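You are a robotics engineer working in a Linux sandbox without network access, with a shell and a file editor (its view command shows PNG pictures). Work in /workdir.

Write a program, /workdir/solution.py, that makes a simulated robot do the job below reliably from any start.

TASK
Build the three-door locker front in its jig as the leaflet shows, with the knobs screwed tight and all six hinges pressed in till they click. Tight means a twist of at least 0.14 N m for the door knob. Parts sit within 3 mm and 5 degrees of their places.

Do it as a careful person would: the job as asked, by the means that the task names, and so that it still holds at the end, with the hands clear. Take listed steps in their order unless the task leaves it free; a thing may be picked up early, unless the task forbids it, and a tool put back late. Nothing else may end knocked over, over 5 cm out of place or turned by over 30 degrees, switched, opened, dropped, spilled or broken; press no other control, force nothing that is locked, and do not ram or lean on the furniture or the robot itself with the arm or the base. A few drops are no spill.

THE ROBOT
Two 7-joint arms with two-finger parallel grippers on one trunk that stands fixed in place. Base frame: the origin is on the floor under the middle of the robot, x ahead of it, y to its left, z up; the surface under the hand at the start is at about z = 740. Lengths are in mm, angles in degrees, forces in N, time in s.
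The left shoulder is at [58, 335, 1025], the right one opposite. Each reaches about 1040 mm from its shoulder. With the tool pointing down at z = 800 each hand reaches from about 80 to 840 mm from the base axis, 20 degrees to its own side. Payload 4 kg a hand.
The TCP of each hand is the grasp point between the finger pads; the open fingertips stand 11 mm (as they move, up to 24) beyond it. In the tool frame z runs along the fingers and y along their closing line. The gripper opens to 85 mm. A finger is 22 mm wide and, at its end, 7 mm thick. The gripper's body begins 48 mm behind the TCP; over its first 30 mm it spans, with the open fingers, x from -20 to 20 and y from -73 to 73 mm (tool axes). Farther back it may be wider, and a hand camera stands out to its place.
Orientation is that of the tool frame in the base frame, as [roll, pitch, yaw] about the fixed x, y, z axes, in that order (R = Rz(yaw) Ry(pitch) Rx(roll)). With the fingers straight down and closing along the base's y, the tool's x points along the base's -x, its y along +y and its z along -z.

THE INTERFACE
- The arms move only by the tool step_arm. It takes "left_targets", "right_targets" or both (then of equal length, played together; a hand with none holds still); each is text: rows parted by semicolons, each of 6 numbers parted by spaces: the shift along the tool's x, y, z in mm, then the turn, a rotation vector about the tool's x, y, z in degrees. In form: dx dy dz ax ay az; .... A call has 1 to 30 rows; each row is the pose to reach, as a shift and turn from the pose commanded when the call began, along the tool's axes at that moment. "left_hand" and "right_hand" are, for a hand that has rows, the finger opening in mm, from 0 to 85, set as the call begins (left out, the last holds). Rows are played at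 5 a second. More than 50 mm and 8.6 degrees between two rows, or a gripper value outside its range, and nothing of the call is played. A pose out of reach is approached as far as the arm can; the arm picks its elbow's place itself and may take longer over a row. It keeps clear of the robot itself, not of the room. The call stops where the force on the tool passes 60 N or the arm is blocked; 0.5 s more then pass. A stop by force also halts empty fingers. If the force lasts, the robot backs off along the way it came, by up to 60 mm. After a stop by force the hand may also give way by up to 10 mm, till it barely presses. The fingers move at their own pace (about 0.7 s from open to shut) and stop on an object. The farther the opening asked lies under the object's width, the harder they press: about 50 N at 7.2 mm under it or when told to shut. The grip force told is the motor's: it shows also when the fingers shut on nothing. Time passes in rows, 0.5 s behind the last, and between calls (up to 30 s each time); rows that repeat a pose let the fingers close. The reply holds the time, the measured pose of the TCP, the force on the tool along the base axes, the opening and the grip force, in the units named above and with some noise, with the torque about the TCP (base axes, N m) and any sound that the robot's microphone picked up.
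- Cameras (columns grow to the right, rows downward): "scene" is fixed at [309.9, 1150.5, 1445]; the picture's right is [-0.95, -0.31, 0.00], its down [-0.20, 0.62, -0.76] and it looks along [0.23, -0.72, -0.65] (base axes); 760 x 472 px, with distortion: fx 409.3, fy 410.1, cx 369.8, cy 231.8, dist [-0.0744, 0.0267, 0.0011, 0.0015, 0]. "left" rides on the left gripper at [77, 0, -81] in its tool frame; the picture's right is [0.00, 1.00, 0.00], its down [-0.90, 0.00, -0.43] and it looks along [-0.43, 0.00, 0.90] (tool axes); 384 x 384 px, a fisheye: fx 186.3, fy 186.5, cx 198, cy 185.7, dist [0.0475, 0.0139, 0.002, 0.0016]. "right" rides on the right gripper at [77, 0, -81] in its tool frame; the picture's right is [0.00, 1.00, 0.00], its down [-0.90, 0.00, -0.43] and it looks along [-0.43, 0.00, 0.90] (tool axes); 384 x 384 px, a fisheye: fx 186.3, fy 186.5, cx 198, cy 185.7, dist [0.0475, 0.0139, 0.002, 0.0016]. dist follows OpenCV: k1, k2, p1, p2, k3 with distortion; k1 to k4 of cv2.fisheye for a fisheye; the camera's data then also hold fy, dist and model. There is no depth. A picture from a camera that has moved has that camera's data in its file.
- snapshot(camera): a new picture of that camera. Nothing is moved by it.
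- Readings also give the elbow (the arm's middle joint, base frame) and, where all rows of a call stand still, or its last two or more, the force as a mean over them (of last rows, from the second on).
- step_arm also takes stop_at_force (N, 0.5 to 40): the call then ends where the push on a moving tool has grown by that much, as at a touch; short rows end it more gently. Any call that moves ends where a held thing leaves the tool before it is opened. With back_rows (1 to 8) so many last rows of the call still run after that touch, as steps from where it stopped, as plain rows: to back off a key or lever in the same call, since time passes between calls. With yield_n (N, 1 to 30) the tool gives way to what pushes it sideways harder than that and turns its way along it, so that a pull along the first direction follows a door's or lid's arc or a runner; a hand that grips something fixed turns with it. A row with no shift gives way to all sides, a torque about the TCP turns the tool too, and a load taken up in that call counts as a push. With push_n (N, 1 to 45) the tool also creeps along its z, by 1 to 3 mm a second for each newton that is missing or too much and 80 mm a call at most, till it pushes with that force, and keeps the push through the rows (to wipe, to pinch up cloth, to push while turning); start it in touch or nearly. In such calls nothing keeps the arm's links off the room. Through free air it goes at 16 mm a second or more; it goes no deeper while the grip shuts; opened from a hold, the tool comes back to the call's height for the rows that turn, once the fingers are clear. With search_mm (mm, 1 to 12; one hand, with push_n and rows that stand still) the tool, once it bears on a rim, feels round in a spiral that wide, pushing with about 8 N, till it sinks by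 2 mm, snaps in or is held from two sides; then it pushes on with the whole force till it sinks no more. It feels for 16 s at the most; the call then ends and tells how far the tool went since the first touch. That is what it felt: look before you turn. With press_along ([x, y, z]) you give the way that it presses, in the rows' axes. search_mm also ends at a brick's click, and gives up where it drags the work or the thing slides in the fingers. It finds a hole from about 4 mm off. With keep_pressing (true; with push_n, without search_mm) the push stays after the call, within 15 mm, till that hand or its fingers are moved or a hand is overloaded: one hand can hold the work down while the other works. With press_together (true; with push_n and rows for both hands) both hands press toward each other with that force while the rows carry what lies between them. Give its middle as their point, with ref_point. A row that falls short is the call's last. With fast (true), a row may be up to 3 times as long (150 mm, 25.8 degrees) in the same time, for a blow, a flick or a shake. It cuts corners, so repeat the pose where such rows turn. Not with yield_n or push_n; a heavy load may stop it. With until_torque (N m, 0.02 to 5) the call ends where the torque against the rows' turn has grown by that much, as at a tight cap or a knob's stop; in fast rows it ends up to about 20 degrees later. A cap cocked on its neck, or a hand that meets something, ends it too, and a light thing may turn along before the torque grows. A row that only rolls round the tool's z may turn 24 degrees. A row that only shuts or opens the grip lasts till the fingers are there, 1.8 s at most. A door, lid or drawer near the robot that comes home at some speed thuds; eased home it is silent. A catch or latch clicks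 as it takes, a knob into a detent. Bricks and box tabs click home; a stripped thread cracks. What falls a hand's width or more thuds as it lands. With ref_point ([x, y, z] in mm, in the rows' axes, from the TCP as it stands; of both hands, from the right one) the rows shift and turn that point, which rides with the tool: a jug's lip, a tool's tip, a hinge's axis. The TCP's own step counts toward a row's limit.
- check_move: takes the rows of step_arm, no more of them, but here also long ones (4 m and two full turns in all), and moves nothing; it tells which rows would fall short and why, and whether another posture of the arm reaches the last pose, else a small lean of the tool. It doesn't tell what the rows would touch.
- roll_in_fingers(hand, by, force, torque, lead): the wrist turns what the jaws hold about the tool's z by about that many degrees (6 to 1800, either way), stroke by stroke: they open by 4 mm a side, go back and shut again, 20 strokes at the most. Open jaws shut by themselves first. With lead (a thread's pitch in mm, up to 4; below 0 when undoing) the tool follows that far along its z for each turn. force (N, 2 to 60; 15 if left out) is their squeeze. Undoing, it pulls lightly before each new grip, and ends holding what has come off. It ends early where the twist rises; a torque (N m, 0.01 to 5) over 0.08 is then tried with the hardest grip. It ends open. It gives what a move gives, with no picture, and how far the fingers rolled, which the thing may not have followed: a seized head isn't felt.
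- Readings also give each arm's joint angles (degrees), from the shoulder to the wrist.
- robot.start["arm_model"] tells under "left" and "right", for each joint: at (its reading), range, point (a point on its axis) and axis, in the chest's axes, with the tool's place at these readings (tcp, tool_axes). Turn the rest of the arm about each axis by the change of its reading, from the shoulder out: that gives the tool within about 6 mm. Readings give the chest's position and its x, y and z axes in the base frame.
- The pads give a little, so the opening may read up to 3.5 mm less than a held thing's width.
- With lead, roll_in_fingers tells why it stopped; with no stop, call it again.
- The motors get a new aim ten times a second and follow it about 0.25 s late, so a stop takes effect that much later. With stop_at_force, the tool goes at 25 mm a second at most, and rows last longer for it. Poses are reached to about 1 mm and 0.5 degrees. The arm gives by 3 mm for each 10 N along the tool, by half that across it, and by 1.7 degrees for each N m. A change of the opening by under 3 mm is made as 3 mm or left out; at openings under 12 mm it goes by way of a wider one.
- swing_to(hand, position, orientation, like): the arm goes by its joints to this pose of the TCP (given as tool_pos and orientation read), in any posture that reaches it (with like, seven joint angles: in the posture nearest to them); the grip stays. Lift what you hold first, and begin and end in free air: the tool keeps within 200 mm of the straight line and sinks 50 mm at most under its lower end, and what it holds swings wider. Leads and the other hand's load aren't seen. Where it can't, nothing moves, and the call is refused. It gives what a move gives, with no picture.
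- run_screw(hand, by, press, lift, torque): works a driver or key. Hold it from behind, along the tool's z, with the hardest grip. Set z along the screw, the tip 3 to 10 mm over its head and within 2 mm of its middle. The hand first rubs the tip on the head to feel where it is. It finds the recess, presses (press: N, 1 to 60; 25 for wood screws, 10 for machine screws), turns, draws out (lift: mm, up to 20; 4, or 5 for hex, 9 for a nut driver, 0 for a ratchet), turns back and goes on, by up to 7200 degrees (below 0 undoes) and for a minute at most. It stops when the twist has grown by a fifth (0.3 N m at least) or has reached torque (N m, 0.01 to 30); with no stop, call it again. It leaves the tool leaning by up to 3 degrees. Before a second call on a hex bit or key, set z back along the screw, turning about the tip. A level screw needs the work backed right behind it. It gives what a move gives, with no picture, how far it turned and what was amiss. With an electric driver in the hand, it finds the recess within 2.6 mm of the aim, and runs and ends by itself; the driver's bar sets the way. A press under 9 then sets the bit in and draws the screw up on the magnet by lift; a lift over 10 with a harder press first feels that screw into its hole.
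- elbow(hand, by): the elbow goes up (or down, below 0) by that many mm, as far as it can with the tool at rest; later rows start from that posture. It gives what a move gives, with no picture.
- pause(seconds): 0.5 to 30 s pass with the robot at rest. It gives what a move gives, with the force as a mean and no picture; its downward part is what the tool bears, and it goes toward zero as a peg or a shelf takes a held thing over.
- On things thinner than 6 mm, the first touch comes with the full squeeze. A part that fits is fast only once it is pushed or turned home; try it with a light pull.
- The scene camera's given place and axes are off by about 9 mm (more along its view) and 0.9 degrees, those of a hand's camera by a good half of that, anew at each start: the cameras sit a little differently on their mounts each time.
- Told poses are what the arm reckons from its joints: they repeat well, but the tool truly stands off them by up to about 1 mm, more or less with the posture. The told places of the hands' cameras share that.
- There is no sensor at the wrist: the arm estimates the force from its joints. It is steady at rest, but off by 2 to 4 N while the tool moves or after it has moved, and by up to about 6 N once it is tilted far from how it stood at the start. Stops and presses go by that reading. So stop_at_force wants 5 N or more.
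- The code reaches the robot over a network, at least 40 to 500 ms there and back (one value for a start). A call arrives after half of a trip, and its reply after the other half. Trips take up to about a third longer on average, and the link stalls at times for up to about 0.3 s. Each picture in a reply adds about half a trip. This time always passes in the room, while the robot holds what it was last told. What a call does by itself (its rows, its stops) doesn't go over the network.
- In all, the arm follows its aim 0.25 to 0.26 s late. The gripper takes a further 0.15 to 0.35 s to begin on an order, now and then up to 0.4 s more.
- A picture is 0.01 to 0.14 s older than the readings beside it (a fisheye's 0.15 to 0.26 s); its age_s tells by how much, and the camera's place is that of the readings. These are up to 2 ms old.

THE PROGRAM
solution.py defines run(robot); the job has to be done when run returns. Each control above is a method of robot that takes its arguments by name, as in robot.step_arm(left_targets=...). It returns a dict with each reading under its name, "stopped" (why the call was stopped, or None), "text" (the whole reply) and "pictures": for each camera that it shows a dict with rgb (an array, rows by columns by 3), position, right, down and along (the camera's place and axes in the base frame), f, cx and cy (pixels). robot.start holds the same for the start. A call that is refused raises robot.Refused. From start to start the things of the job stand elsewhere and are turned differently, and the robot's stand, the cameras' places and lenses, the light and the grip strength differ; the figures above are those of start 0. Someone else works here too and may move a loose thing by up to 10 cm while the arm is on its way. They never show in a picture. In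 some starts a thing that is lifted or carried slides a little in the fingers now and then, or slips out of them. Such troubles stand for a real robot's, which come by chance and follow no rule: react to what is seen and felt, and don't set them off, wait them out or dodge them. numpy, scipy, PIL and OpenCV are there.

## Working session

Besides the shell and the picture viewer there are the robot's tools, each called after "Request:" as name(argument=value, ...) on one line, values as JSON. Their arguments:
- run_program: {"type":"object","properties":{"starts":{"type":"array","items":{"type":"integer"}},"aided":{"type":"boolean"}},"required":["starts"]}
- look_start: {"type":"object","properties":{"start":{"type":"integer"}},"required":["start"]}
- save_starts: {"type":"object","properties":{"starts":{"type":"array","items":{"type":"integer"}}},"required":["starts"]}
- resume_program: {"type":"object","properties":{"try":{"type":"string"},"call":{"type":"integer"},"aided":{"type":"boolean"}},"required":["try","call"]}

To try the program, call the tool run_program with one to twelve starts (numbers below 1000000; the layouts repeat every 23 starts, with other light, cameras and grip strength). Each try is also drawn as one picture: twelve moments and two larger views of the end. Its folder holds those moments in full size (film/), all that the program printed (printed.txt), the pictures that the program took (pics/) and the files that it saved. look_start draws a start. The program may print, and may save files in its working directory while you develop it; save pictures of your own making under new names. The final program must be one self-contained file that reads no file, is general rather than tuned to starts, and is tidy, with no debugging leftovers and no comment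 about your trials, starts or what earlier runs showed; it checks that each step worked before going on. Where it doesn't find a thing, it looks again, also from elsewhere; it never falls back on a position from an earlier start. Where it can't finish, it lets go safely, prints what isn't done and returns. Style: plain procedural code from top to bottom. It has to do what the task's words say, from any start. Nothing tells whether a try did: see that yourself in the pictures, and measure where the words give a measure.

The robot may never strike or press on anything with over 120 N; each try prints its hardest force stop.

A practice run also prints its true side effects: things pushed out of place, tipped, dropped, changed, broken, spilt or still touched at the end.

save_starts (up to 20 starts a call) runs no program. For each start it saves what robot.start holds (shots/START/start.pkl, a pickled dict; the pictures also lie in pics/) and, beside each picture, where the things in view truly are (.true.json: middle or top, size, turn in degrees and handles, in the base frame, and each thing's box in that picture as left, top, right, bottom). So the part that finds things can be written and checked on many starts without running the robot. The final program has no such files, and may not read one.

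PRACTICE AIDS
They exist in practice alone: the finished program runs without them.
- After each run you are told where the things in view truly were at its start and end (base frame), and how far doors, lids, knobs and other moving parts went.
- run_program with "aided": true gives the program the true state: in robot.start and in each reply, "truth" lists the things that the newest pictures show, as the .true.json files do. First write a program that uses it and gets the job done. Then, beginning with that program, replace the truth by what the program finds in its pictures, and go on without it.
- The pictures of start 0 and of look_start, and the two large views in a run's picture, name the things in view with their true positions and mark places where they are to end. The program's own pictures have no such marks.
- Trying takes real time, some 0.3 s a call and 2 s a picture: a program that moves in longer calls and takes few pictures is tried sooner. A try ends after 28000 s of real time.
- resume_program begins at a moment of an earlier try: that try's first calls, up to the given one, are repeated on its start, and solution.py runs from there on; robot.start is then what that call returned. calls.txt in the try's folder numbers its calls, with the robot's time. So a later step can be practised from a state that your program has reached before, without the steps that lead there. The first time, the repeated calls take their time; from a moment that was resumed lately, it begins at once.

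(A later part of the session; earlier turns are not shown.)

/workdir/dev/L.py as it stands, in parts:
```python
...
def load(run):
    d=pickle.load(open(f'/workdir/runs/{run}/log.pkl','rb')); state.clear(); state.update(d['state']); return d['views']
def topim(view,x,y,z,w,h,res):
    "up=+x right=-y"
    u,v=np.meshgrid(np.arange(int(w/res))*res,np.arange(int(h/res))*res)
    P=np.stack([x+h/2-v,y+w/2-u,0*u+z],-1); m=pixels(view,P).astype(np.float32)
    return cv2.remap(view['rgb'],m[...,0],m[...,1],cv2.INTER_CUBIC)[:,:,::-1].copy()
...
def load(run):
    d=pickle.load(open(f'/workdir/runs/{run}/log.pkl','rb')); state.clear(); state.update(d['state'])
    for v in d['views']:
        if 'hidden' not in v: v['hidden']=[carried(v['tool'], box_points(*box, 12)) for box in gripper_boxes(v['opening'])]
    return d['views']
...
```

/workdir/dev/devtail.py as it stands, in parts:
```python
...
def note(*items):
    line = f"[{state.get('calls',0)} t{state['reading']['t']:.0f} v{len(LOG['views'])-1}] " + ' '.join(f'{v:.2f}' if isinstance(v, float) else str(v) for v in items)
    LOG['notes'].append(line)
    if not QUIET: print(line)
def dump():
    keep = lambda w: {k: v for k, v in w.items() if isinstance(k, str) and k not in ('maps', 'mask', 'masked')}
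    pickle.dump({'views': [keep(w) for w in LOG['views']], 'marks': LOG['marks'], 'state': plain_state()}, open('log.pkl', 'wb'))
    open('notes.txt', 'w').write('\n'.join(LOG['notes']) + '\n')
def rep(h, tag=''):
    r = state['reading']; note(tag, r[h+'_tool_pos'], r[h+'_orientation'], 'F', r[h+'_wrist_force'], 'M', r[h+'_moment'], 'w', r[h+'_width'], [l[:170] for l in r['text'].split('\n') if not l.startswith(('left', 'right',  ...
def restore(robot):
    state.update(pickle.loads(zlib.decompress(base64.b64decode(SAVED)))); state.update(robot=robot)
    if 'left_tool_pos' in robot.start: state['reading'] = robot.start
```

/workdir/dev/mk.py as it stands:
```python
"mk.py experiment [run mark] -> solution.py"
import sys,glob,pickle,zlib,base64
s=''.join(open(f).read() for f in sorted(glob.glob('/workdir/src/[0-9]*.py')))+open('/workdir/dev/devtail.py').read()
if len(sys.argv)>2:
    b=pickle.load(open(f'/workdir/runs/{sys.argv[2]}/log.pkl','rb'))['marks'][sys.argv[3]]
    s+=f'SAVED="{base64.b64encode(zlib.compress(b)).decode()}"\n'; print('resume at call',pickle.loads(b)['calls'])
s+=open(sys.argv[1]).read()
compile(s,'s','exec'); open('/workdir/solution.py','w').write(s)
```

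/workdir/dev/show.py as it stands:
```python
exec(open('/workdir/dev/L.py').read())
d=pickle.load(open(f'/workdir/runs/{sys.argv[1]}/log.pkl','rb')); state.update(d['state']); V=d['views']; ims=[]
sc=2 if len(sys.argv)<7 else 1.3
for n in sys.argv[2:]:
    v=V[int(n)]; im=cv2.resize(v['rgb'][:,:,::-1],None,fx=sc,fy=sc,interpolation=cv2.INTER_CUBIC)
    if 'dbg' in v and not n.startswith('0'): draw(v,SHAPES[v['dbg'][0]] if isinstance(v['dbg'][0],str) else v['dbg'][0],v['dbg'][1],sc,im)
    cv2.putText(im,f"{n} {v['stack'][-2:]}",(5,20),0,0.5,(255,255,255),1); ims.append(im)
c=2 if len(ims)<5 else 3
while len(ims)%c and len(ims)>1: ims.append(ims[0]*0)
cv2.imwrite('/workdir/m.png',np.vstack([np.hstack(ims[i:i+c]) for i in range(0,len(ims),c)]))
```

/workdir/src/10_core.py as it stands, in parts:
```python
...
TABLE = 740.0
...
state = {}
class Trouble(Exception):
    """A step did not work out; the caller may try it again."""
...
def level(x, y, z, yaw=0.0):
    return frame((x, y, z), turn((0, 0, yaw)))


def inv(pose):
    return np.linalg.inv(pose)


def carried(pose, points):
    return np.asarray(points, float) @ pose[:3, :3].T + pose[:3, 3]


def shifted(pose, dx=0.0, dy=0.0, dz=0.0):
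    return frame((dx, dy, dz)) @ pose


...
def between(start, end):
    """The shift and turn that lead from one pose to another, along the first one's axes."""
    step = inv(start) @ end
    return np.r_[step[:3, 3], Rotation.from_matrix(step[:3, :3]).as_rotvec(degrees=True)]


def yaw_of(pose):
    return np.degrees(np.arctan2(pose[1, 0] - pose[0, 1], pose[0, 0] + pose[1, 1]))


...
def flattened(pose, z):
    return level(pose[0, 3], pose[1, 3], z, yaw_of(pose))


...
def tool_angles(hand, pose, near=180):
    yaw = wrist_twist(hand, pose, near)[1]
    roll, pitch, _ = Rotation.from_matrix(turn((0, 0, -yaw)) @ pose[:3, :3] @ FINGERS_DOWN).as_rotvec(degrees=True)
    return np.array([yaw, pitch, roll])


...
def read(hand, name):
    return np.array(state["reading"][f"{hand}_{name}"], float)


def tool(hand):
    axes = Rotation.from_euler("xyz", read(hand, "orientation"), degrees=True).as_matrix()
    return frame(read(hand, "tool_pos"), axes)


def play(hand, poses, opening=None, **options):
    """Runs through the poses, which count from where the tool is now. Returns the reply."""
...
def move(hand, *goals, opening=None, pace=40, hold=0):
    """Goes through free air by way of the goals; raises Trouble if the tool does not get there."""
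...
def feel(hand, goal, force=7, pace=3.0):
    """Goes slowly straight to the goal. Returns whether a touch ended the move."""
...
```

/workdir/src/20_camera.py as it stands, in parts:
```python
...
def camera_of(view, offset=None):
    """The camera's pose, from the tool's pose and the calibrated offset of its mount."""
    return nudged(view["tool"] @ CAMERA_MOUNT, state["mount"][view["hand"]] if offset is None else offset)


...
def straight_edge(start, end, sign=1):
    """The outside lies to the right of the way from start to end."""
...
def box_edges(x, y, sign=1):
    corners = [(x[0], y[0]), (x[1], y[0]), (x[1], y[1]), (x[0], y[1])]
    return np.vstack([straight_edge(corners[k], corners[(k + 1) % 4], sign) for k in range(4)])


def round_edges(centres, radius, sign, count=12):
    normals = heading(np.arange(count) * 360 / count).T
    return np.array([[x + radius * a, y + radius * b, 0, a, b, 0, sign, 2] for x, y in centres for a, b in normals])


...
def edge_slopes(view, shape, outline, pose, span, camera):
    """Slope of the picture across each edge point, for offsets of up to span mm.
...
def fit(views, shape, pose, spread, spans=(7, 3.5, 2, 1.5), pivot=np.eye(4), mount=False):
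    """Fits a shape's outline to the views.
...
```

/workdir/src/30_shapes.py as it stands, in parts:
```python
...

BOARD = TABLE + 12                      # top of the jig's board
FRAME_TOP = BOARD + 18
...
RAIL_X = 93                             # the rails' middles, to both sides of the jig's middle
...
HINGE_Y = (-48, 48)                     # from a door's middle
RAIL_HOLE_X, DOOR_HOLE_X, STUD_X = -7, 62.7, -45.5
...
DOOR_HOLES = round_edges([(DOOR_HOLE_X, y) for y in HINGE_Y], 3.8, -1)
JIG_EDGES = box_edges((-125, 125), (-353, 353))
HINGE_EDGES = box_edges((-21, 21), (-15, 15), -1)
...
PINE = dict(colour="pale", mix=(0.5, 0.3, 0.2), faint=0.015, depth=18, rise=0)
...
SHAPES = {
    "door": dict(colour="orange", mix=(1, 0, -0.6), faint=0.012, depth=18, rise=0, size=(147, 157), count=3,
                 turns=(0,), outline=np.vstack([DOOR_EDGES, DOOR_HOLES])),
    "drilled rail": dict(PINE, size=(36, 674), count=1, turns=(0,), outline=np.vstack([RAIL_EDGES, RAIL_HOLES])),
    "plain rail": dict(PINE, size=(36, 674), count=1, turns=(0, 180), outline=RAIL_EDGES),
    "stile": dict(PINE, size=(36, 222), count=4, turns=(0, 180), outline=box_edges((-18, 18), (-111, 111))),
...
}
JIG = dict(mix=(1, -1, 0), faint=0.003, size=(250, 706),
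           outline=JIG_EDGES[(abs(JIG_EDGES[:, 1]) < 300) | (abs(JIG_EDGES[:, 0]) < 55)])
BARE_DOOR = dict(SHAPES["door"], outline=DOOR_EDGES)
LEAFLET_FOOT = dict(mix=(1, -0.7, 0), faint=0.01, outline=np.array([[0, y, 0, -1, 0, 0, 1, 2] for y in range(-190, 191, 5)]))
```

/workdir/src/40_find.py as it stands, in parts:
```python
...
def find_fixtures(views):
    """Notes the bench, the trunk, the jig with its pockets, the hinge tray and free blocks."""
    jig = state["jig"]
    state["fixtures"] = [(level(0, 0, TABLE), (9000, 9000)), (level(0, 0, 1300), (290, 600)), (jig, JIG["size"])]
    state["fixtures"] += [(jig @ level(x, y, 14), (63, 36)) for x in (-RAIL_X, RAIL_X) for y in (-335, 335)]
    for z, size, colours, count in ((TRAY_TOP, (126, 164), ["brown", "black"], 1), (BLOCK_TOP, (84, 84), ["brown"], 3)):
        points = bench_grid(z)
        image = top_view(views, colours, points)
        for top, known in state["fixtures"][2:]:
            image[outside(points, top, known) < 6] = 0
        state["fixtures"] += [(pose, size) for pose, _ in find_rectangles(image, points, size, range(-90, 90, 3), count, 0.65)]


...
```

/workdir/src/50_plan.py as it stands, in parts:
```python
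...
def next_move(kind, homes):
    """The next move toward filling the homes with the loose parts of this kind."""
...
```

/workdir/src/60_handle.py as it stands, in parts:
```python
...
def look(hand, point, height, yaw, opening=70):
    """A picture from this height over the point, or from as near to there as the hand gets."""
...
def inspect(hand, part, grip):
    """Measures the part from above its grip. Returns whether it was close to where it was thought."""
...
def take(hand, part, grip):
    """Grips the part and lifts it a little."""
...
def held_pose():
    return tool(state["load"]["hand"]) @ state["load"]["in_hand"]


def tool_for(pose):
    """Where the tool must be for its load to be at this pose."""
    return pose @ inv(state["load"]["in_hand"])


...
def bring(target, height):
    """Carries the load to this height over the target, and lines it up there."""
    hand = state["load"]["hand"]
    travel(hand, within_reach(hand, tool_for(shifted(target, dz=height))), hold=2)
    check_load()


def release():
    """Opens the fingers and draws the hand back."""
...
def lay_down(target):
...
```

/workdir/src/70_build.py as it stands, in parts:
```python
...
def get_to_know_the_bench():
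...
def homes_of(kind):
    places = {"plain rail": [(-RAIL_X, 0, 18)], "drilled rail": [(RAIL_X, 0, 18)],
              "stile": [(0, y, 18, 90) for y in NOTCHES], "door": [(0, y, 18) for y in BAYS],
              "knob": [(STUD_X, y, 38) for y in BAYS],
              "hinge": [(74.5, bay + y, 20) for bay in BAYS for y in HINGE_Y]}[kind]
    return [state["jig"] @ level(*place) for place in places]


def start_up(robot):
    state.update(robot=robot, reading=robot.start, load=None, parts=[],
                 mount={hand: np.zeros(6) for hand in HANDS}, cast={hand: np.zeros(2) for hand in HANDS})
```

View /workdir/m.png

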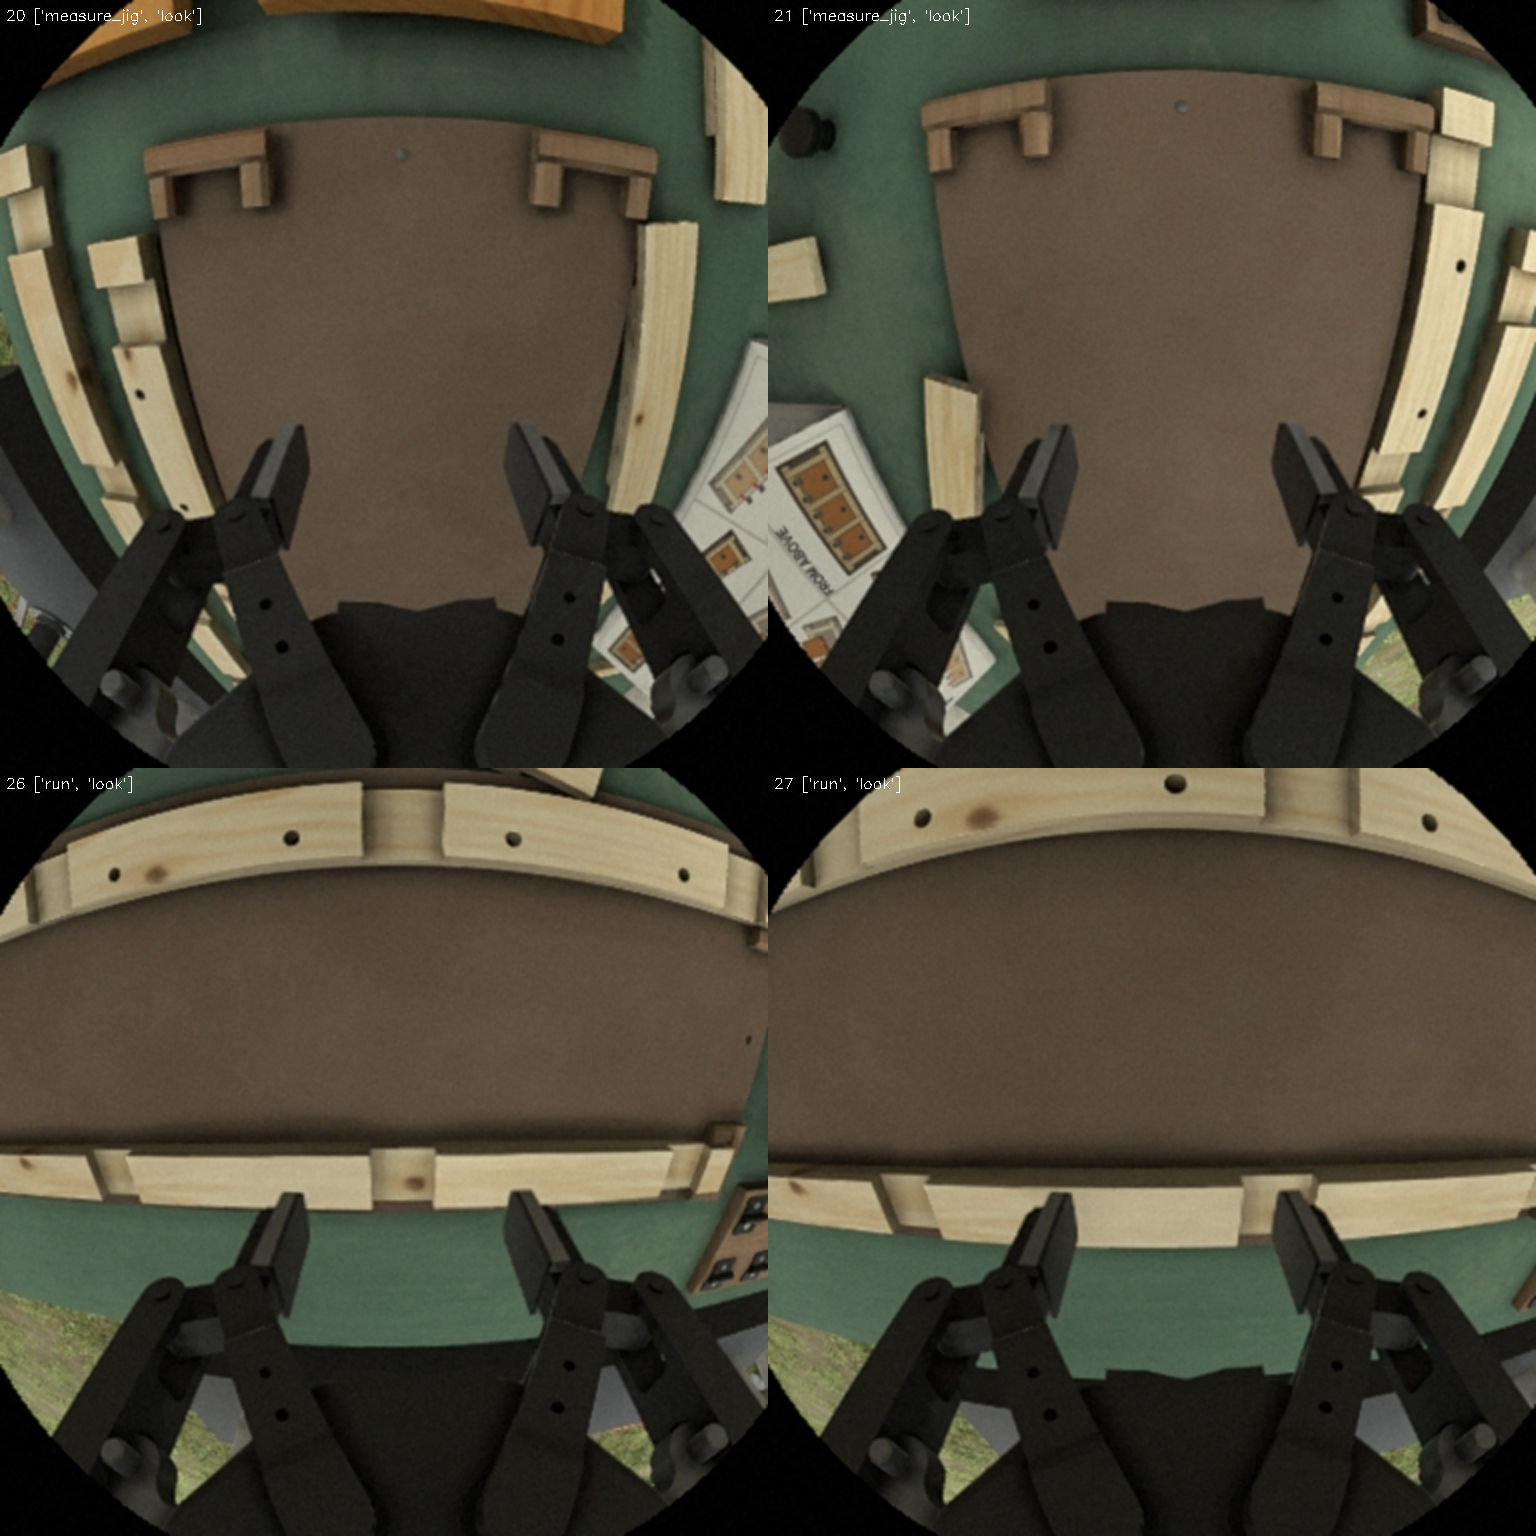

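```bash
cd /workdir; cat > dev/t1.py <<'EOF'
exec(open('/workdir/dev/L.py').read())
d=pickle.load(open(f'/workdir/runs/011_start0/log.pkl','rb')); state.update(d['state']); V=d['views']
for z in (749,752):
  J=level(550,260,z)
  for v in (V[20],V[21],V[22],V[24]):
    out=[]
    for name,rows in (('-x',straight_edge((-125,353),(-125,-353))),('+x',straight_edge((125,-353),(125,353))),('+y',straight_edge((50,353),(-50,353))),('-y',straight_edge((-50,-353),(50,-353)))):
        cam=camera_of(v); eye=carried(inv(J),cam[:3,3]); rows=rows[np.hypot(*(rows[:,:2]-eye[:2]).T)<1.2*eye[2]]
        if not len(rows): continue
        o,s,at,st=edge_slopes(v,JIG,rows,J,6,cam); ok=~np.isnan(s[:,0])
        if ok.sum()>3: m=s[ok].mean(0); out.append(f'{name} {o[m.argmax()]:.1f} ({m.max():.4f},{ok.sum()})')
    print(z,v['n'],out)
ims=[topim(V[20],550,590,z,120,300,0.4) for z in (749,763,766)]+[topim(V[21],550,-70,z,120,300,0.4) for z in (749,763,766)]
for im in ims:
    for x in (-111,-75,75,111): cv2.line(im,(0,int(375-x/0.4)),(300,int(375-x/0.4)),(0,255,255),1)
for im in ims[:3]: cv2.line(im,(int(150-7/.4),0),(int(150-7/.4),750),(0,255,255),1)
for im in ims[3:]: cv2.line(im,(int(150+7/.4),0),(int(150+7/.4),750),(0,255,255),1)
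cv2.imwrite('/workdir/m.png',np.hstack(ims))
R=dict(SHAPES['plain rail'])
for v in V[26:28]:
    for k,x in (('plain rail',457),('drilled rail',643)):
        p,sh=fit([v],SHAPES[k],level(x,261,767),(3,3,0,0,0,.5)); print(k,p[:3,3],yaw_of(p),sh)
EOF
python3 dev/t1.py
```

```text
749 20 ['-x 4.4 (0.0179,66)', '+x 1.6 (0.0137,65)', '+y 3.4 (0.0290,33)']
749 21 ['-x 2.8 (0.0154,75)', '+x 2.2 (0.0157,75)', '-y 0.8 (0.0275,33)']
749 22 ['-x 1.8 (0.0109,81)']
749 24 ['-x 3.0 (0.0129,93)']
752 20 ['-x 2.4 (0.0184,65)', '+x -0.6 (0.0137,64)', '+y 2.8 (0.0288,33)']
752 21 ['-x 0.6 (0.0155,74)', '+x 0.4 (0.0151,74)', '-y -0.2 (0.0268,33)']
752 22 ['-x 3.6 (0.0104,79)']
752 24 ['-x 3.4 (0.0131,92)']
plain rail [455.95 262.07 767.  ] 0.24881243644882445 0.9483322608322609
drilled rail [642.36 261.99 767.  ] 0.03888812669475327 0.9415532879818593
plain rail [456.02 261.37 767.  ] 0.33400026197407384 0.9632614715189873
drilled rail [642.34 261.62 767.  ] 0.13560101492577917 0.6507936507936507
```

View /workdir/m.png

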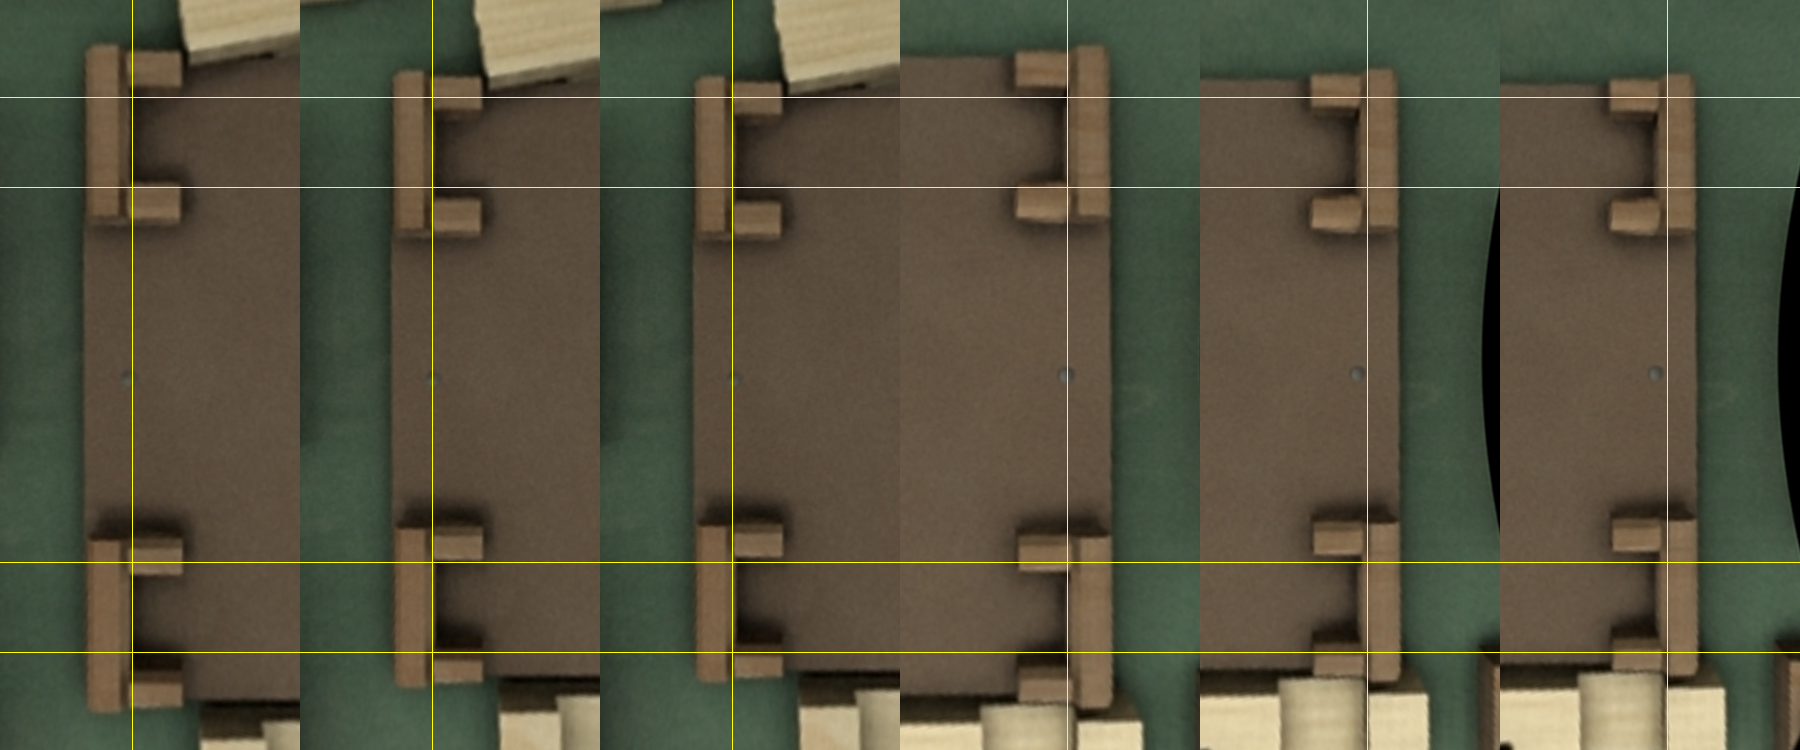

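```bash
cd /workdir; python3 - <<'EOF'
p='/workdir/src/30_shapes.py'; s=open(p).read()
s=s.replace("BOARD = TABLE + 12                      #","BOARD = TABLE + 9                       #")
s=s.replace("box_edges((-125, 125), (-353, 353))","box_edges((-127.5, 127.5), (-355, 355))").replace("size=(250, 706)","size=(255, 710)")
s=s.replace('''BARE_DOOR =''','''NOTCH_EDGES = np.vstack([box_edges((-18, 18), y) for y in ((-42, -18.3), (18.3, 42))])
NOTCH_EDGES[abs(NOTCH_EDGES[:, 1]) < 19, 7] = 2
NOTCH = dict(PINE, outline=NOTCH_EDGES[abs(NOTCH_EDGES[:, 1]) < 41])
HOLE = dict(mix=(0.7, 0.3, 0), faint=0.015, outline=round_edges([(0, 0)], 3.8, -1, 20))
BARE_DOOR =''')
open(p,'w').write(s)
p='/workdir/src/40_find.py'; s=open(p).read()
s=s.replace("level(x, y, 14), (63, 36)","level(x, y, 11), (69, 38)").replace("for y in (-335, 335)]","for y in (-336, 336)]")
open(p,'w').write(s)
p='/workdir/src/70_build.py'; s=open(p).read()
s=s.replace('''def start_up''','''def landmarks(view, shape, home, places):
    """Where the marks that should lie at these places around a home truly are."""
    found = []
    for x, y in places:
        mark = flattened(state["jig"], FRAME_TOP)
        mark[:2, 3] = home[:2, 3] + state["jig"][:2, :2] @ (x, y)
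        mark, share = fit([view], shape, mark, (3, 3, 0, 0, 0, 0), (4, 2.5, 1.5, 1.5))
        note("mark", mark[:2, 3] - home[:2, 3], share)
        if share < 0.5:
            raise Trouble("the place for the part is not to be seen")
        found.append(mark[:2, 3])
    return np.array(found)


def true_seat(move_, home):
    """The move's target, corrected by a close look at what the part has to fit into."""
    kind, hand, target = move_["part"]["kind"], move_["hand"], move_["target"]
    yaw = tool_angles(hand, target @ move_["grip"]["pose"])[0]
    if kind == "stile":
        near, far = landmarks(look(hand, home[:3, 3], 170, yaw), NOTCH, home, ((-RAIL_X, 0), (RAIL_X, 0)))
    elif kind == "hinge":
        near, far = landmarks(look(hand, home[:3, 3], 125, yaw), HOLE, home, ((-11.5, 0), (11.5, 0)))
    elif kind == "door":
        holes = [(RAIL_X + RAIL_HOLE_X, y) for y in HINGE_Y]
        far = landmarks(look(hand, carried(home, (60, 0, 0)), 140, yaw), HOLE, home, holes).mean(0)
        near = far - state["jig"][:2, 0] * 2 * (DOOR_HOLE_X + 23)
    elif kind == "knob":
        door, share = fit([look(hand, home[:3, 3], 140, yaw)], SHAPES["door"], home @ level(-STUD_X, 0, -20), (3, 3, 0, 0, 0, 1))
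        note("stud", between(home @ level(-STUD_X, 0, -20), door), share)
        return shifted(target, *(carried(door, (STUD_X, 0, 0)) - home[:3, 3])[:2])
    else:
        return target
    askew = np.degrees(np.arctan2(*(far - near)[::-1])) - yaw_of(state["jig"])
    return level(*(near + far) / 2, target[2, 3], yaw_of(target) + askew)


def start_up''')
open(p,'w').write(s)
EOF
cat > dev/e5.py <<'EOF'
def simple_fit(target, rim):
    hand, part = state["load"]["hand"], state["load"]["part"]
    bring(target, rim + 20)
    move(hand, tool_for(shifted(target, dz=rim + 4)), pace=15, hold=1)
    note('over', between(target, held_pose()))
    feel(hand, tool_for(shifted(target, dz=-2)), 7, 2)
    note('down', between(target, held_pose()), read(hand,'wrist_force'), read(hand,'moment'))
    if held_pose()[2,3] > target[2,3] + 2.5:
        play(hand, [tool(hand)] * 3, push_n=12, search_mm=3, press_along=list(-tool(hand)[2, :3])); rep(hand)
        note('search', between(target, held_pose()))
    release(); part["placed"] = True; part["pose"] = target
    look(hand, target[:3,3], 170, tool_angles(hand, tool(hand))[0])
def do(kind):
    homes = homes_of(kind)
    while homes:
        m = next_move(kind, homes); note(kind, m['hand'], m['cost'], m['grip']['cost'], m.get('relay'))
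        target = m['target'] if m.get('relay') else true_seat(m, m['home'])
        inspect(m['hand'], m['part'], m['grip'])
        take(m['hand'], m['part'], m['grip']); mark(f'{kind} held{len(homes)}')
        if m.get('relay'): lay_down(target); continue
        simple_fit(target, {'stile': 18, 'door': 18}.get(kind, 12)); homes = [h for h in homes if h is not m['home']]; mark(f'{kind}{len(homes)}')
def run(robot):
    start_up(robot)
    try:
        get_to_know_the_bench(); mark('known')
        for kind in ("plain rail", "drilled rail", "stile", "door"): do(kind)
    finally: dump()
EOF
python3 dev/mk.py dev/e5.py
```

```text
(no output)
```

Request:
run_program(starts=[0])

```text
start 0: the program crashed; ended at 302 s after 165 calls; force stops 0; side effects: none; picture: runs/012_start0/film.png
truly, at the start (base frame, mm): plain rail middle [321.0, 298.0, 749.0], turned -90.0 degrees; drilled rail middle [397.0, 233.0, 749.0], turned -90.0 degrees; stile middle [732.0, 708.0, 749.0], turned -174.0 degrees; stile middle [711.0, 468.0, 749.0], turned 10.0 degrees; stile middle [720.0, 168.0, 749.0], turned -18.0 degrees; stile middle [886.0, -20.0, 749.0], turned 89.0 degrees; locker door middle [380.0, 738.0, 777.0], turned -88.0 degrees; locker door middle [570.0, 738.0, 777.0], turned -93.0 degrees; locker door middle [540.0, -218.0, 777.0], turned -88.0 degrees; door knob middle [766.0, -160.0, 753.0], turned -52.0 degrees; door knob middle [762.0, -97.0, 753.0], turned -121.0 degrees; door knob middle [662.0, -323.0, 753.0], turned -86.0 degrees; knock-in hinge middle [325.0, -156.0, 755.0], turned -90.0 degrees; knock-in hinge middle [325.0, -218.0, 755.0], turned -90.0 degrees; knock-in hinge middle [325.0, -280.0, 755.0], turned -90.0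 degrees; knock-in hinge middle [399.0, -156.0, 755.0], turned -90.0 degrees
truly, at the end (base frame, mm): plain rail middle [457.0, 260.0, 758.0], turned -90.0 degrees; drilled rail middle [643.0, 260.0, 758.0], turned -90.0 degrees; stile middle [549.0, 554.0, 758.0], turned 90.0 degrees; stile middle [549.0, 358.0, 758.0], turned 90.0 degrees; stile middle [550.0, 162.0, 758.0], turned -90.0 degrees; stile middle [550.0, -34.0, 758.0], turned 90.0 degrees; locker door middle [380.0, 738.0, 777.0], turned -88.0 degrees; locker door middle [570.0, 738.0, 777.0], turned -93.0 degrees; locker door middle [552.0, 64.0, 764.0], turned -90.0 degrees; door knob middle [662.0, -323.0, 753.0], turned -86.0 degrees; knock-in hinge middle [325.0, -156.0, 755.0], turned -90.0 degrees; knock-in hinge middle [325.0, -218.0, 755.0], turned -90.0 degrees; knock-in hinge middle [325.0, -280.0, 755.0], turned -90.0 degrees; knock-in hinge middle [399.0, -156.0, 755.0], turned -90.0 degrees; knock-in hinge middle [399.0, -218.0, 755.0], turned -90.0 degrees; knock-in hinge middle [399.0, -280.0, 755.0], turned -90.0 degrees
 0.29 -0.79  0.21  0.1  -0.13] 35.80
[139 t249 v42] load stile [ 0.25 -0.96  0.4  -0.19 -0.08 -0.32] 0.97
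[140 t250 v42] over [ 0.76 -0.29 21.73 -0.09 -0.08 -0.17]
[141 t253 v42] down [ 0.3   0.73 -0.55  0.01  0.07 -0.05] [2.  0.7 2. ] [-0.13  0.21  0.18]
[145 t259 v43] door right 10.25 0 None
[148 t268 v44] mark [ 86.46 -50.  ] 0.98
[148 t268 v44] mark [86.73 45.68] 0.98
[150 t271 v45] inspect door [-0.22  0.82  0.    0.    0.   -0.01] 0.98
[153 t276 v45] take door [-0.18 -0.11  0.1   0.1  -0.   -0.24] 4.50
[156 t281 v46] load door [-0.2  -0.2  -0.97  0.17  0.78  0.16] 0.82
[157 t282 v46] over [ 0.16  0.42 21.79 -0.32  0.08  0.05]
[158 t285 v46] down [-0.16 -0.04  8.94 -0.02 -0.12  0.05] [1.2 2.4 1.2] [-0.44  0.19  0.12]
[159 t290 v46]  [506.0, 64.2, 792.4] [178.8, -0.9, 89.8] F [-0.4, 1.0, 1.7] M [-0.28, 0.1, 0.09] w 4.50 ['the right tool went since the first touch: [0.6, 1.4, -8.9]', 'stopped in row 3 (right hand): it sank and bears again, or is held from two sides; the commanded pose is now the measured one']
[159 t290 v46] search [ 0.83  1.36  0.26  1.07 -0.53 -0.55]
[163 t294 v47] door left 10.47 0 None
Traceback (most recent call last):
  File "solution.py", line 1124, in run
    for kind in ("plain rail", "drilled rail", "stile", "door"): do(kind)
                                                                 ~~^^^^^^
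  File "solution.py", line 1115, in do
    target = m['target'] if m.get('relay') else true_seat(m, m['home'])
                                                ~~~~~~~~~^^^^^^^^^^^^^^
  File "solution.py", line 1052, in true_seat
    far = landmarks(look(hand, carried(home, (60, 0, 0)), 140, yaw), HOLE, home, holes).mean(0)
                    ~~~~^^^^^^^^^^^^^^^^^^^^^^^^^^^^^^^^^^^^^^^^^^^
  File "solution.py", line 848, in look
    travel(hand, within_reach(hand, pose), opening, hold=2)
    ~~~~~~^^^^^^^^^^^^^^^^^^^^^^^^^^^^^^^^^^^^^^^^^^^^^^^^^
  File "solution.py", line 838, in travel
    move(hand, *goals, opening=opening, pace=25 if load else 40, hold=hold)
    ~~~~^^^^^^^^^^^^^^^^^^^^^^^^^^^^^^^^^^^^^^^^^^^^^^^^^^^^^^^^^^^^^^^^^^^
  File "solution.py", line 188, in move
    raise Trouble(f"the {hand} hand was stopped on its way ({reply['stopped']})")
<run_path>.Trouble: the left hand was stopped on its way (None)
```

```bash
cd /workdir; cat runs/012_start0/notes.txt | cut -c1-220 | head -60; tail -3 runs/012_start0/calls.txt | cut -c1-600; python3 dev/show.py 012_start0 28 30 31 44 46 47
```

```text
[20 t29 v8] calibrate right 0.98 [ 6.77 -4.63  8.41 -0.17  0.26 -0.1 ]
[45 t67 v19] calibrate left 1.00 [-2.79  1.37 -7.08 -0.66 -0.18  0.21]
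[51 t94 v21] jig [549.2  261.43 749.  ] 0.27 [-3.8  -0.57  0.    0.    0.    0.27] 0.93
[51 t94 v21] plain rail left 6.85 0.00 None
[53 t98 v22] inspect plain rail [-3.64 -0.02  0.    0.    0.    0.09] 0.98
[56 t103 v22] take plain rail [-0.25  0.35  0.16 -0.    0.1   0.05] 35.80
[59 t107 v23] load plain rail [-0.47  0.02  0.08  0.33 -0.37 -0.05] 0.97
[60 t109 v23] over [-0.35 -0.34 16.18  0.23  0.13  0.28]
[61 t111 v23] down [ 0.21 -0.03  0.18  0.33 -0.27 -0.02] [ 0.6 -1.5  1.9] [ 0.55  0.23 -0.17]
[65 t116 v24] drilled rail left 39.79 30.00 None
[67 t118 v25] inspect drilled rail [ 0.39 -0.72  0.    0.    0.   -0.18] 0.98
[70 t123 v25] take drilled rail [ 0.32 -0.06 -0.34  0.1  -0.1  -0.4 ] 35.80
[73 t128 v26] load drilled rail [-0.45 -0.17  0.36  0.34 -0.29 -0.3 ] 0.97
[74 t129 v26] over [-0.38  0.25 16.26  0.24  0.11 -0.27]
[75 t132 v26] down [-0.25 -0.28 -0.14  0.14  0.01 -0.07] [-1.4 -0.4  2.6] [ 0.21  0.02 -0.23]
[79 t136 v27] stile left 12.85 0.00 None
[81 t140 v28] mark [-93.89  -0.5 ] 0.97
[81 t140 v28] mark [92.66  0.37] 0.92
[83 t144 v29] inspect stile [ 0.61 -2.41  0.    0.    0.   -0.17] 0.97
[86 t149 v29] take stile [-0.7   0.42 -0.64 -0.3  -0.2   0.01] 35.80
[89 t154 v30] load stile [ 0.31 -0.12  0.13  0.03  0.4  -0.12] 0.97
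[90 t156 v30] over [-0.43 -0.15 21.64  0.13  0.41  0.01]
[91 t159 v30] down [ 0.56  0.8   0.14 -0.17 -0.1   0.01] [-0.2  0.4  4.6] [0.07 0.47 0.08]
[95 t163 v31] stile left 20.45 7.50 None
[97 t166 v32] mark [-92.83  -0.54] 0.97
[97 t166 v32] mark [93.06  0.3 ] 0.92
[99 t169 v33] inspect stile [-0.13 -2.85  0.    0.    0.   -0.13] 0.97
[102 t175 v33] take stile [-0.47  0.52 -0.14  0.3  -0.2   0.34] 35.80
[105 t180 v34] load stile [-0.4   0.33  0.32  0.57 -0.32  0.05] 0.97
[106 t182 v34] over [-0.8   0.17 22.01  0.17 -0.12  0.09]
[107 t185 v34] down [-0.1  -0.09  0.77  0.47 -0.12 -0.11] [-0.2 -2.   3.2] [0.03 0.38 0.1 ]
[111 t190 v35] stile right 31.15 20.00 None
[114 t199 v36] mark [-92.56  -0.24] 0.97
[114 t199 v36] mark [93.   -0.55] 0.61
[116 t203 v37] inspect stile [-0.3  -2.25  0.    0.    0.    0.09] 0.97
[119 t209 v37] take stile [ 0.4  -0.42  0.18 -0.14 -0.1   0.05] 35.80
[122 t214 v38] load stile [-0.19 -0.15 -0.11  0.1   0.25  0.03] 0.97
[123 t216 v38] over [ 0.27 -0.26 21.21  0.2   0.02  0.24]
[124 t219 v38] down [-0.14  0.36 -0.36  0.3   0.1  -0.2 ] [-0.1  0.1  0.9] [-0.03 -0.1   0.21]
[128 t224 v39] stile left 34.82 20.00 None
[131 t233 v40] mark [-92.73  -0.12] 0.97
[131 t233 v40] mark [92.98 -0.27] 0.92
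[133 t237 v41] inspect stile [ 1.46 -1.15  0.    0.    0.    0.09] 0.97
[136 t243 v41] take stile [-0.14  0.29 -0.79  0.21  0.1  -0.13] 35.80
[139 t249 v42] load stile [ 0.25 -0.96  0.4  -0.19 -0.08 -0.32] 0.97
[140 t250 v42] over [ 0.76 -0.29 21.73 -0.09 -0.08 -0.17]
[141 t253 v42] down [ 0.3   0.73 -0.55  0.01  0.07 -0.05] [2.  0.7 2. ] [-0.13  0.21  0.18]
[145 t259 v43] door right 10.25 0 None
[148 t268 v44] mark [ 86.46 -50.  ] 0.98
[148 t268 v44] mark [86.73 45.68] 0.98
[150 t271 v45] inspect door [-0.22  0.82  0.    0.    0.   -0.01] 0.98
[153 t276 v45] take door [-0.18 -0.11  0.1   0.1  -0.   -0.24] 4.50
[156 t281 v46] load door [-0.2  -0.2  -0.97  0.17  0.78  0.16] 0.82
[157 t282 v46] over [ 0.16  0.42 21.79 -0.32  0.08  0.05]
[158 t285 v46] down [-0.16 -0.04  8.94 -0.02 -0.12  0.05] [1.2 2.4 1.2] [-0.44  0.19  0.12]
[159 t290 v46]  [506.0, 64.2, 792.4] [178.8, -0.9, 89.8] F [-0.4, 1.0, 1.7] M [-0.28, 0.1, 0.09] w 4.50 ['the right tool went since the first touch: [0.6, 1.4, -8.9]', 'stopped in row 3 (right hand): it sank and bears ag
[159 t290 v46] search [ 0.83  1.36  0.26  1.07 -0.53 -0.55]
[163 t294 v47] door left 10.47 0 None
163 294.4 s snapshot
164 299.1 s step_arm
165 302.0 s step_arm
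```

View /workdir/m.png

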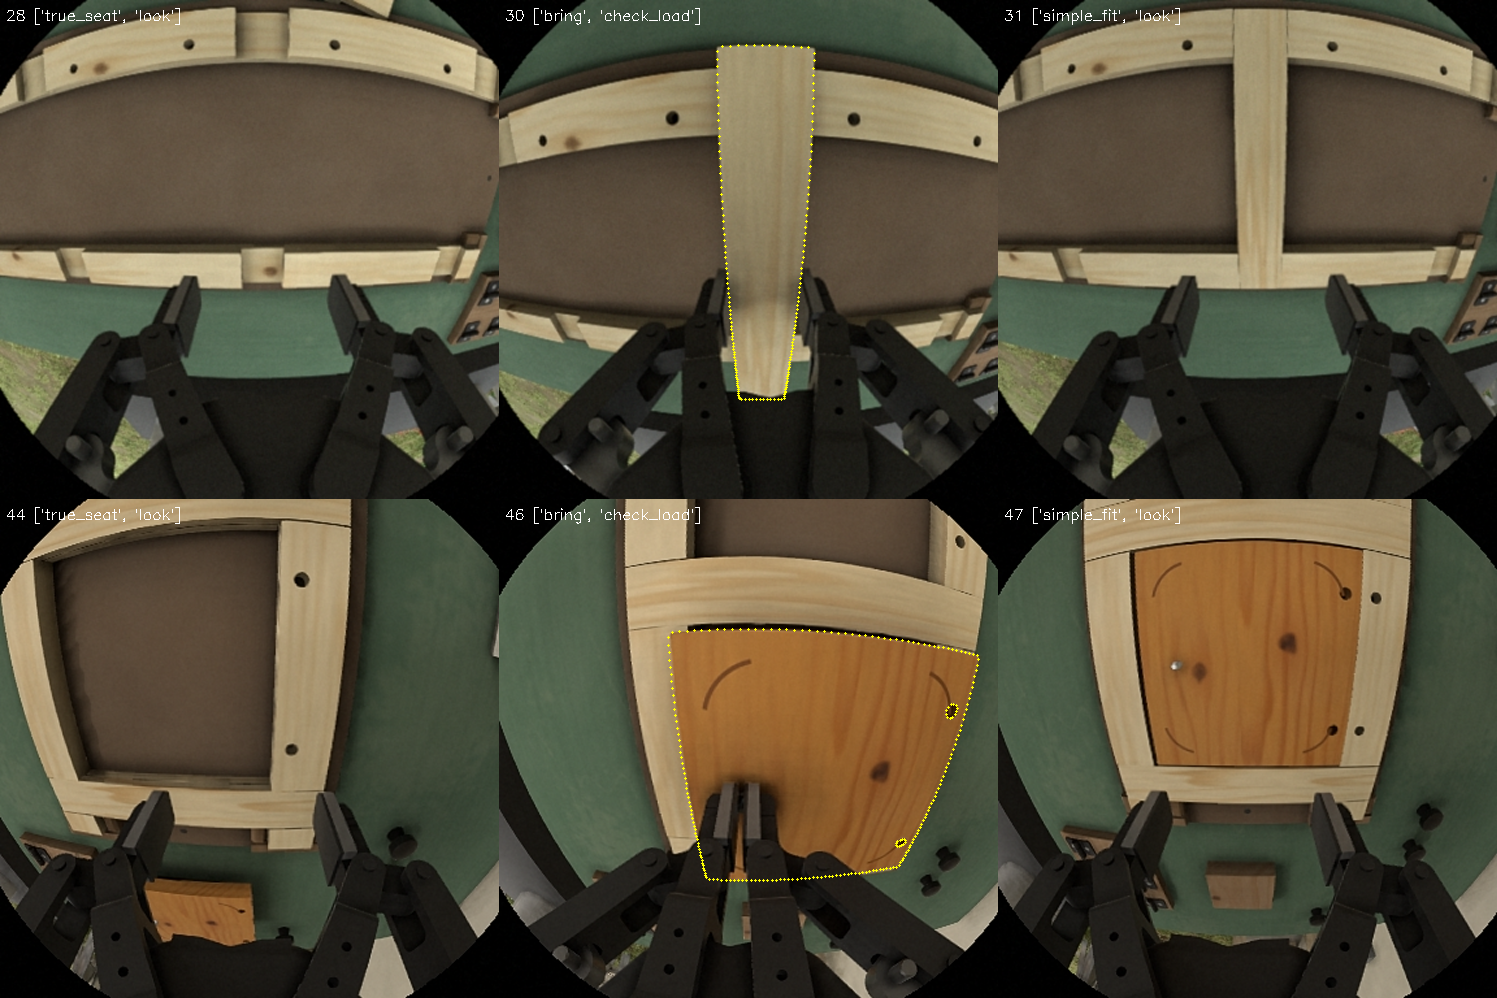

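```bash
cd /workdir; cat >> dev/devtail.py <<'EOF'
_move = move
def move(hand, *goals, **k):
    try: _move(hand, *goals, **k)
    except Trouble:
        rep(hand, 'FAILED MOVE'); note(read(hand, 'joint angles'), 'goal', goals[-1][:3, 3], tool_angles(hand, goals[-1]), len(goals)); raise
EOF
sed -n '1,/^def run/p' dev/e5.py | head -n -1 | sed 's/def do(kind):/def do(kind, skip=()):/; s/    homes = homes_of(kind)/    homes = [h for i, h in enumerate(homes_of(kind)) if i not in skip]/' > dev/common.py
cat dev/common.py > dev/e6.py; cat >> dev/e6.py <<'EOF'
def run(robot):
    restore(robot)
    try:
        do("door", (0,))
    finally: dump()
EOF
python3 dev/mk.py dev/e6.py 012_start0 door2
```

```text
resume at call 163
```

Request:
resume_program(try="012_start0", call=163)

```text
start 0: the program crashed; ended at 303 s after 2 calls; force stops 0; side effects: none; picture: runs/013_start0/film.png
truly, at the start (base frame, mm): plain rail middle [321.0, 298.0, 749.0], turned -90.0 degrees; drilled rail middle [397.0, 233.0, 749.0], turned -90.0 degrees; stile middle [732.0, 708.0, 749.0], turned -174.0 degrees; stile middle [711.0, 468.0, 749.0], turned 10.0 degrees; stile middle [720.0, 168.0, 749.0], turned -18.0 degrees; stile middle [886.0, -20.0, 749.0], turned 89.0 degrees; locker door middle [380.0, 738.0, 777.0], turned -88.0 degrees; locker door middle [570.0, 738.0, 777.0], turned -93.0 degrees; locker door middle [540.0, -218.0, 777.0], turned -88.0 degrees; door knob middle [766.0, -160.0, 753.0], turned -52.0 degrees; door knob middle [762.0, -97.0, 753.0], turned -121.0 degrees; door knob middle [662.0, -323.0, 753.0], turned -86.0 degrees; knock-in hinge middle [325.0, -156.0, 755.0], turned -90.0 degrees; knock-in hinge middle [325.0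, -218.0, 755.0], turned -90.0 degrees; knock-in hinge middle [325.0, -280.0, 755.0], turned -90.0 degrees; knock-in hinge middle [399.0, -156.0, 755.0], turned -90.0 degrees
truly, at the end (base frame, mm): plain rail middle [457.0, 260.0, 758.0], turned -90.0 degrees; drilled rail middle [643.0, 260.0, 758.0], turned -90.0 degrees; stile middle [549.0, 554.0, 758.0], turned 90.0 degrees; stile middle [549.0, 358.0, 758.0], turned 90.0 degrees; stile middle [550.0, 162.0, 758.0], turned -90.0 degrees; stile middle [550.0, -34.0, 758.0], turned 90.0 degrees; locker door middle [380.0, 738.0, 777.0], turned -88.0 degrees; locker door middle [570.0, 738.0, 777.0], turned -93.0 degrees; locker door middle [552.0, 64.0, 764.0], turned -90.0 degrees; door knob middle [766.0, -160.0, 753.0], turned -52.0 degrees; door knob middle [762.0, -97.0, 753.0], turned -121.0 degrees; door knob middle [662.0, -323.0, 753.0], turned -86.0 degrees; knock-in hinge middle [325.0, -156.0, 755.0], turned -90.0 degrees; knock-in hinge middle [325.0, -218.0, 755.0], turned -90.0 degrees; knock-in hinge middle [325.0, -280.0, 755.0], turned -90.0 degrees; knock-in hinge middle [399.0, -156.0, 755.0], turned -90.0 degrees
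[163 t294 v-1] door left 10.47 0 None
[165 t303 v-1] FAILED MOVE [541.2, 495.5, 1018.7] [-179.9, -0.2, 63.7] F [-2.2, -0.1, -1.3] M [0.14, -0.24, 0.09] w 70.10 []
[165 t303 v-1] [  16.6   66.4  114.    75.1  109.3 -117.4 -175.3] goal [608.57 398.21 826.  ] [270.27   0.     0.  ] 2
Traceback (most recent call last):
  File "solution.py", line 1129, in run
    do("door", (0,))
    ~~^^^^^^^^^^^^^^
  File "solution.py", line 1121, in do
    target = m['target'] if m.get('relay') else true_seat(m, m['home'])
                                                ~~~~~~~~~^^^^^^^^^^^^^^
  File "solution.py", line 1052, in true_seat
    far = landmarks(look(hand, carried(home, (60, 0, 0)), 140, yaw), HOLE, home, holes).mean(0)
                    ~~~~^^^^^^^^^^^^^^^^^^^^^^^^^^^^^^^^^^^^^^^^^^^
  File "solution.py", line 848, in look
    travel(hand, within_reach(hand, pose), opening, hold=2)
    ~~~~~~^^^^^^^^^^^^^^^^^^^^^^^^^^^^^^^^^^^^^^^^^^^^^^^^^
  File "solution.py", line 838, in travel
    move(hand, *goals, opening=opening, pace=25 if load else 40, hold=hold)
    ~~~~^^^^^^^^^^^^^^^^^^^^^^^^^^^^^^^^^^^^^^^^^^^^^^^^^^^^^^^^^^^^^^^^^^^
  File "solution.py", line 1101, in move
    try: _move(hand, *goals, **k)
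         ~~~~~^^^^^^^^^^^^^^^^^^^
  File "solution.py", line 188, in move
    raise Trouble(f"the {hand} hand was stopped on its way ({reply['stopped']})")
<run_path>.Trouble: the left hand was stopped on its way (None)
```

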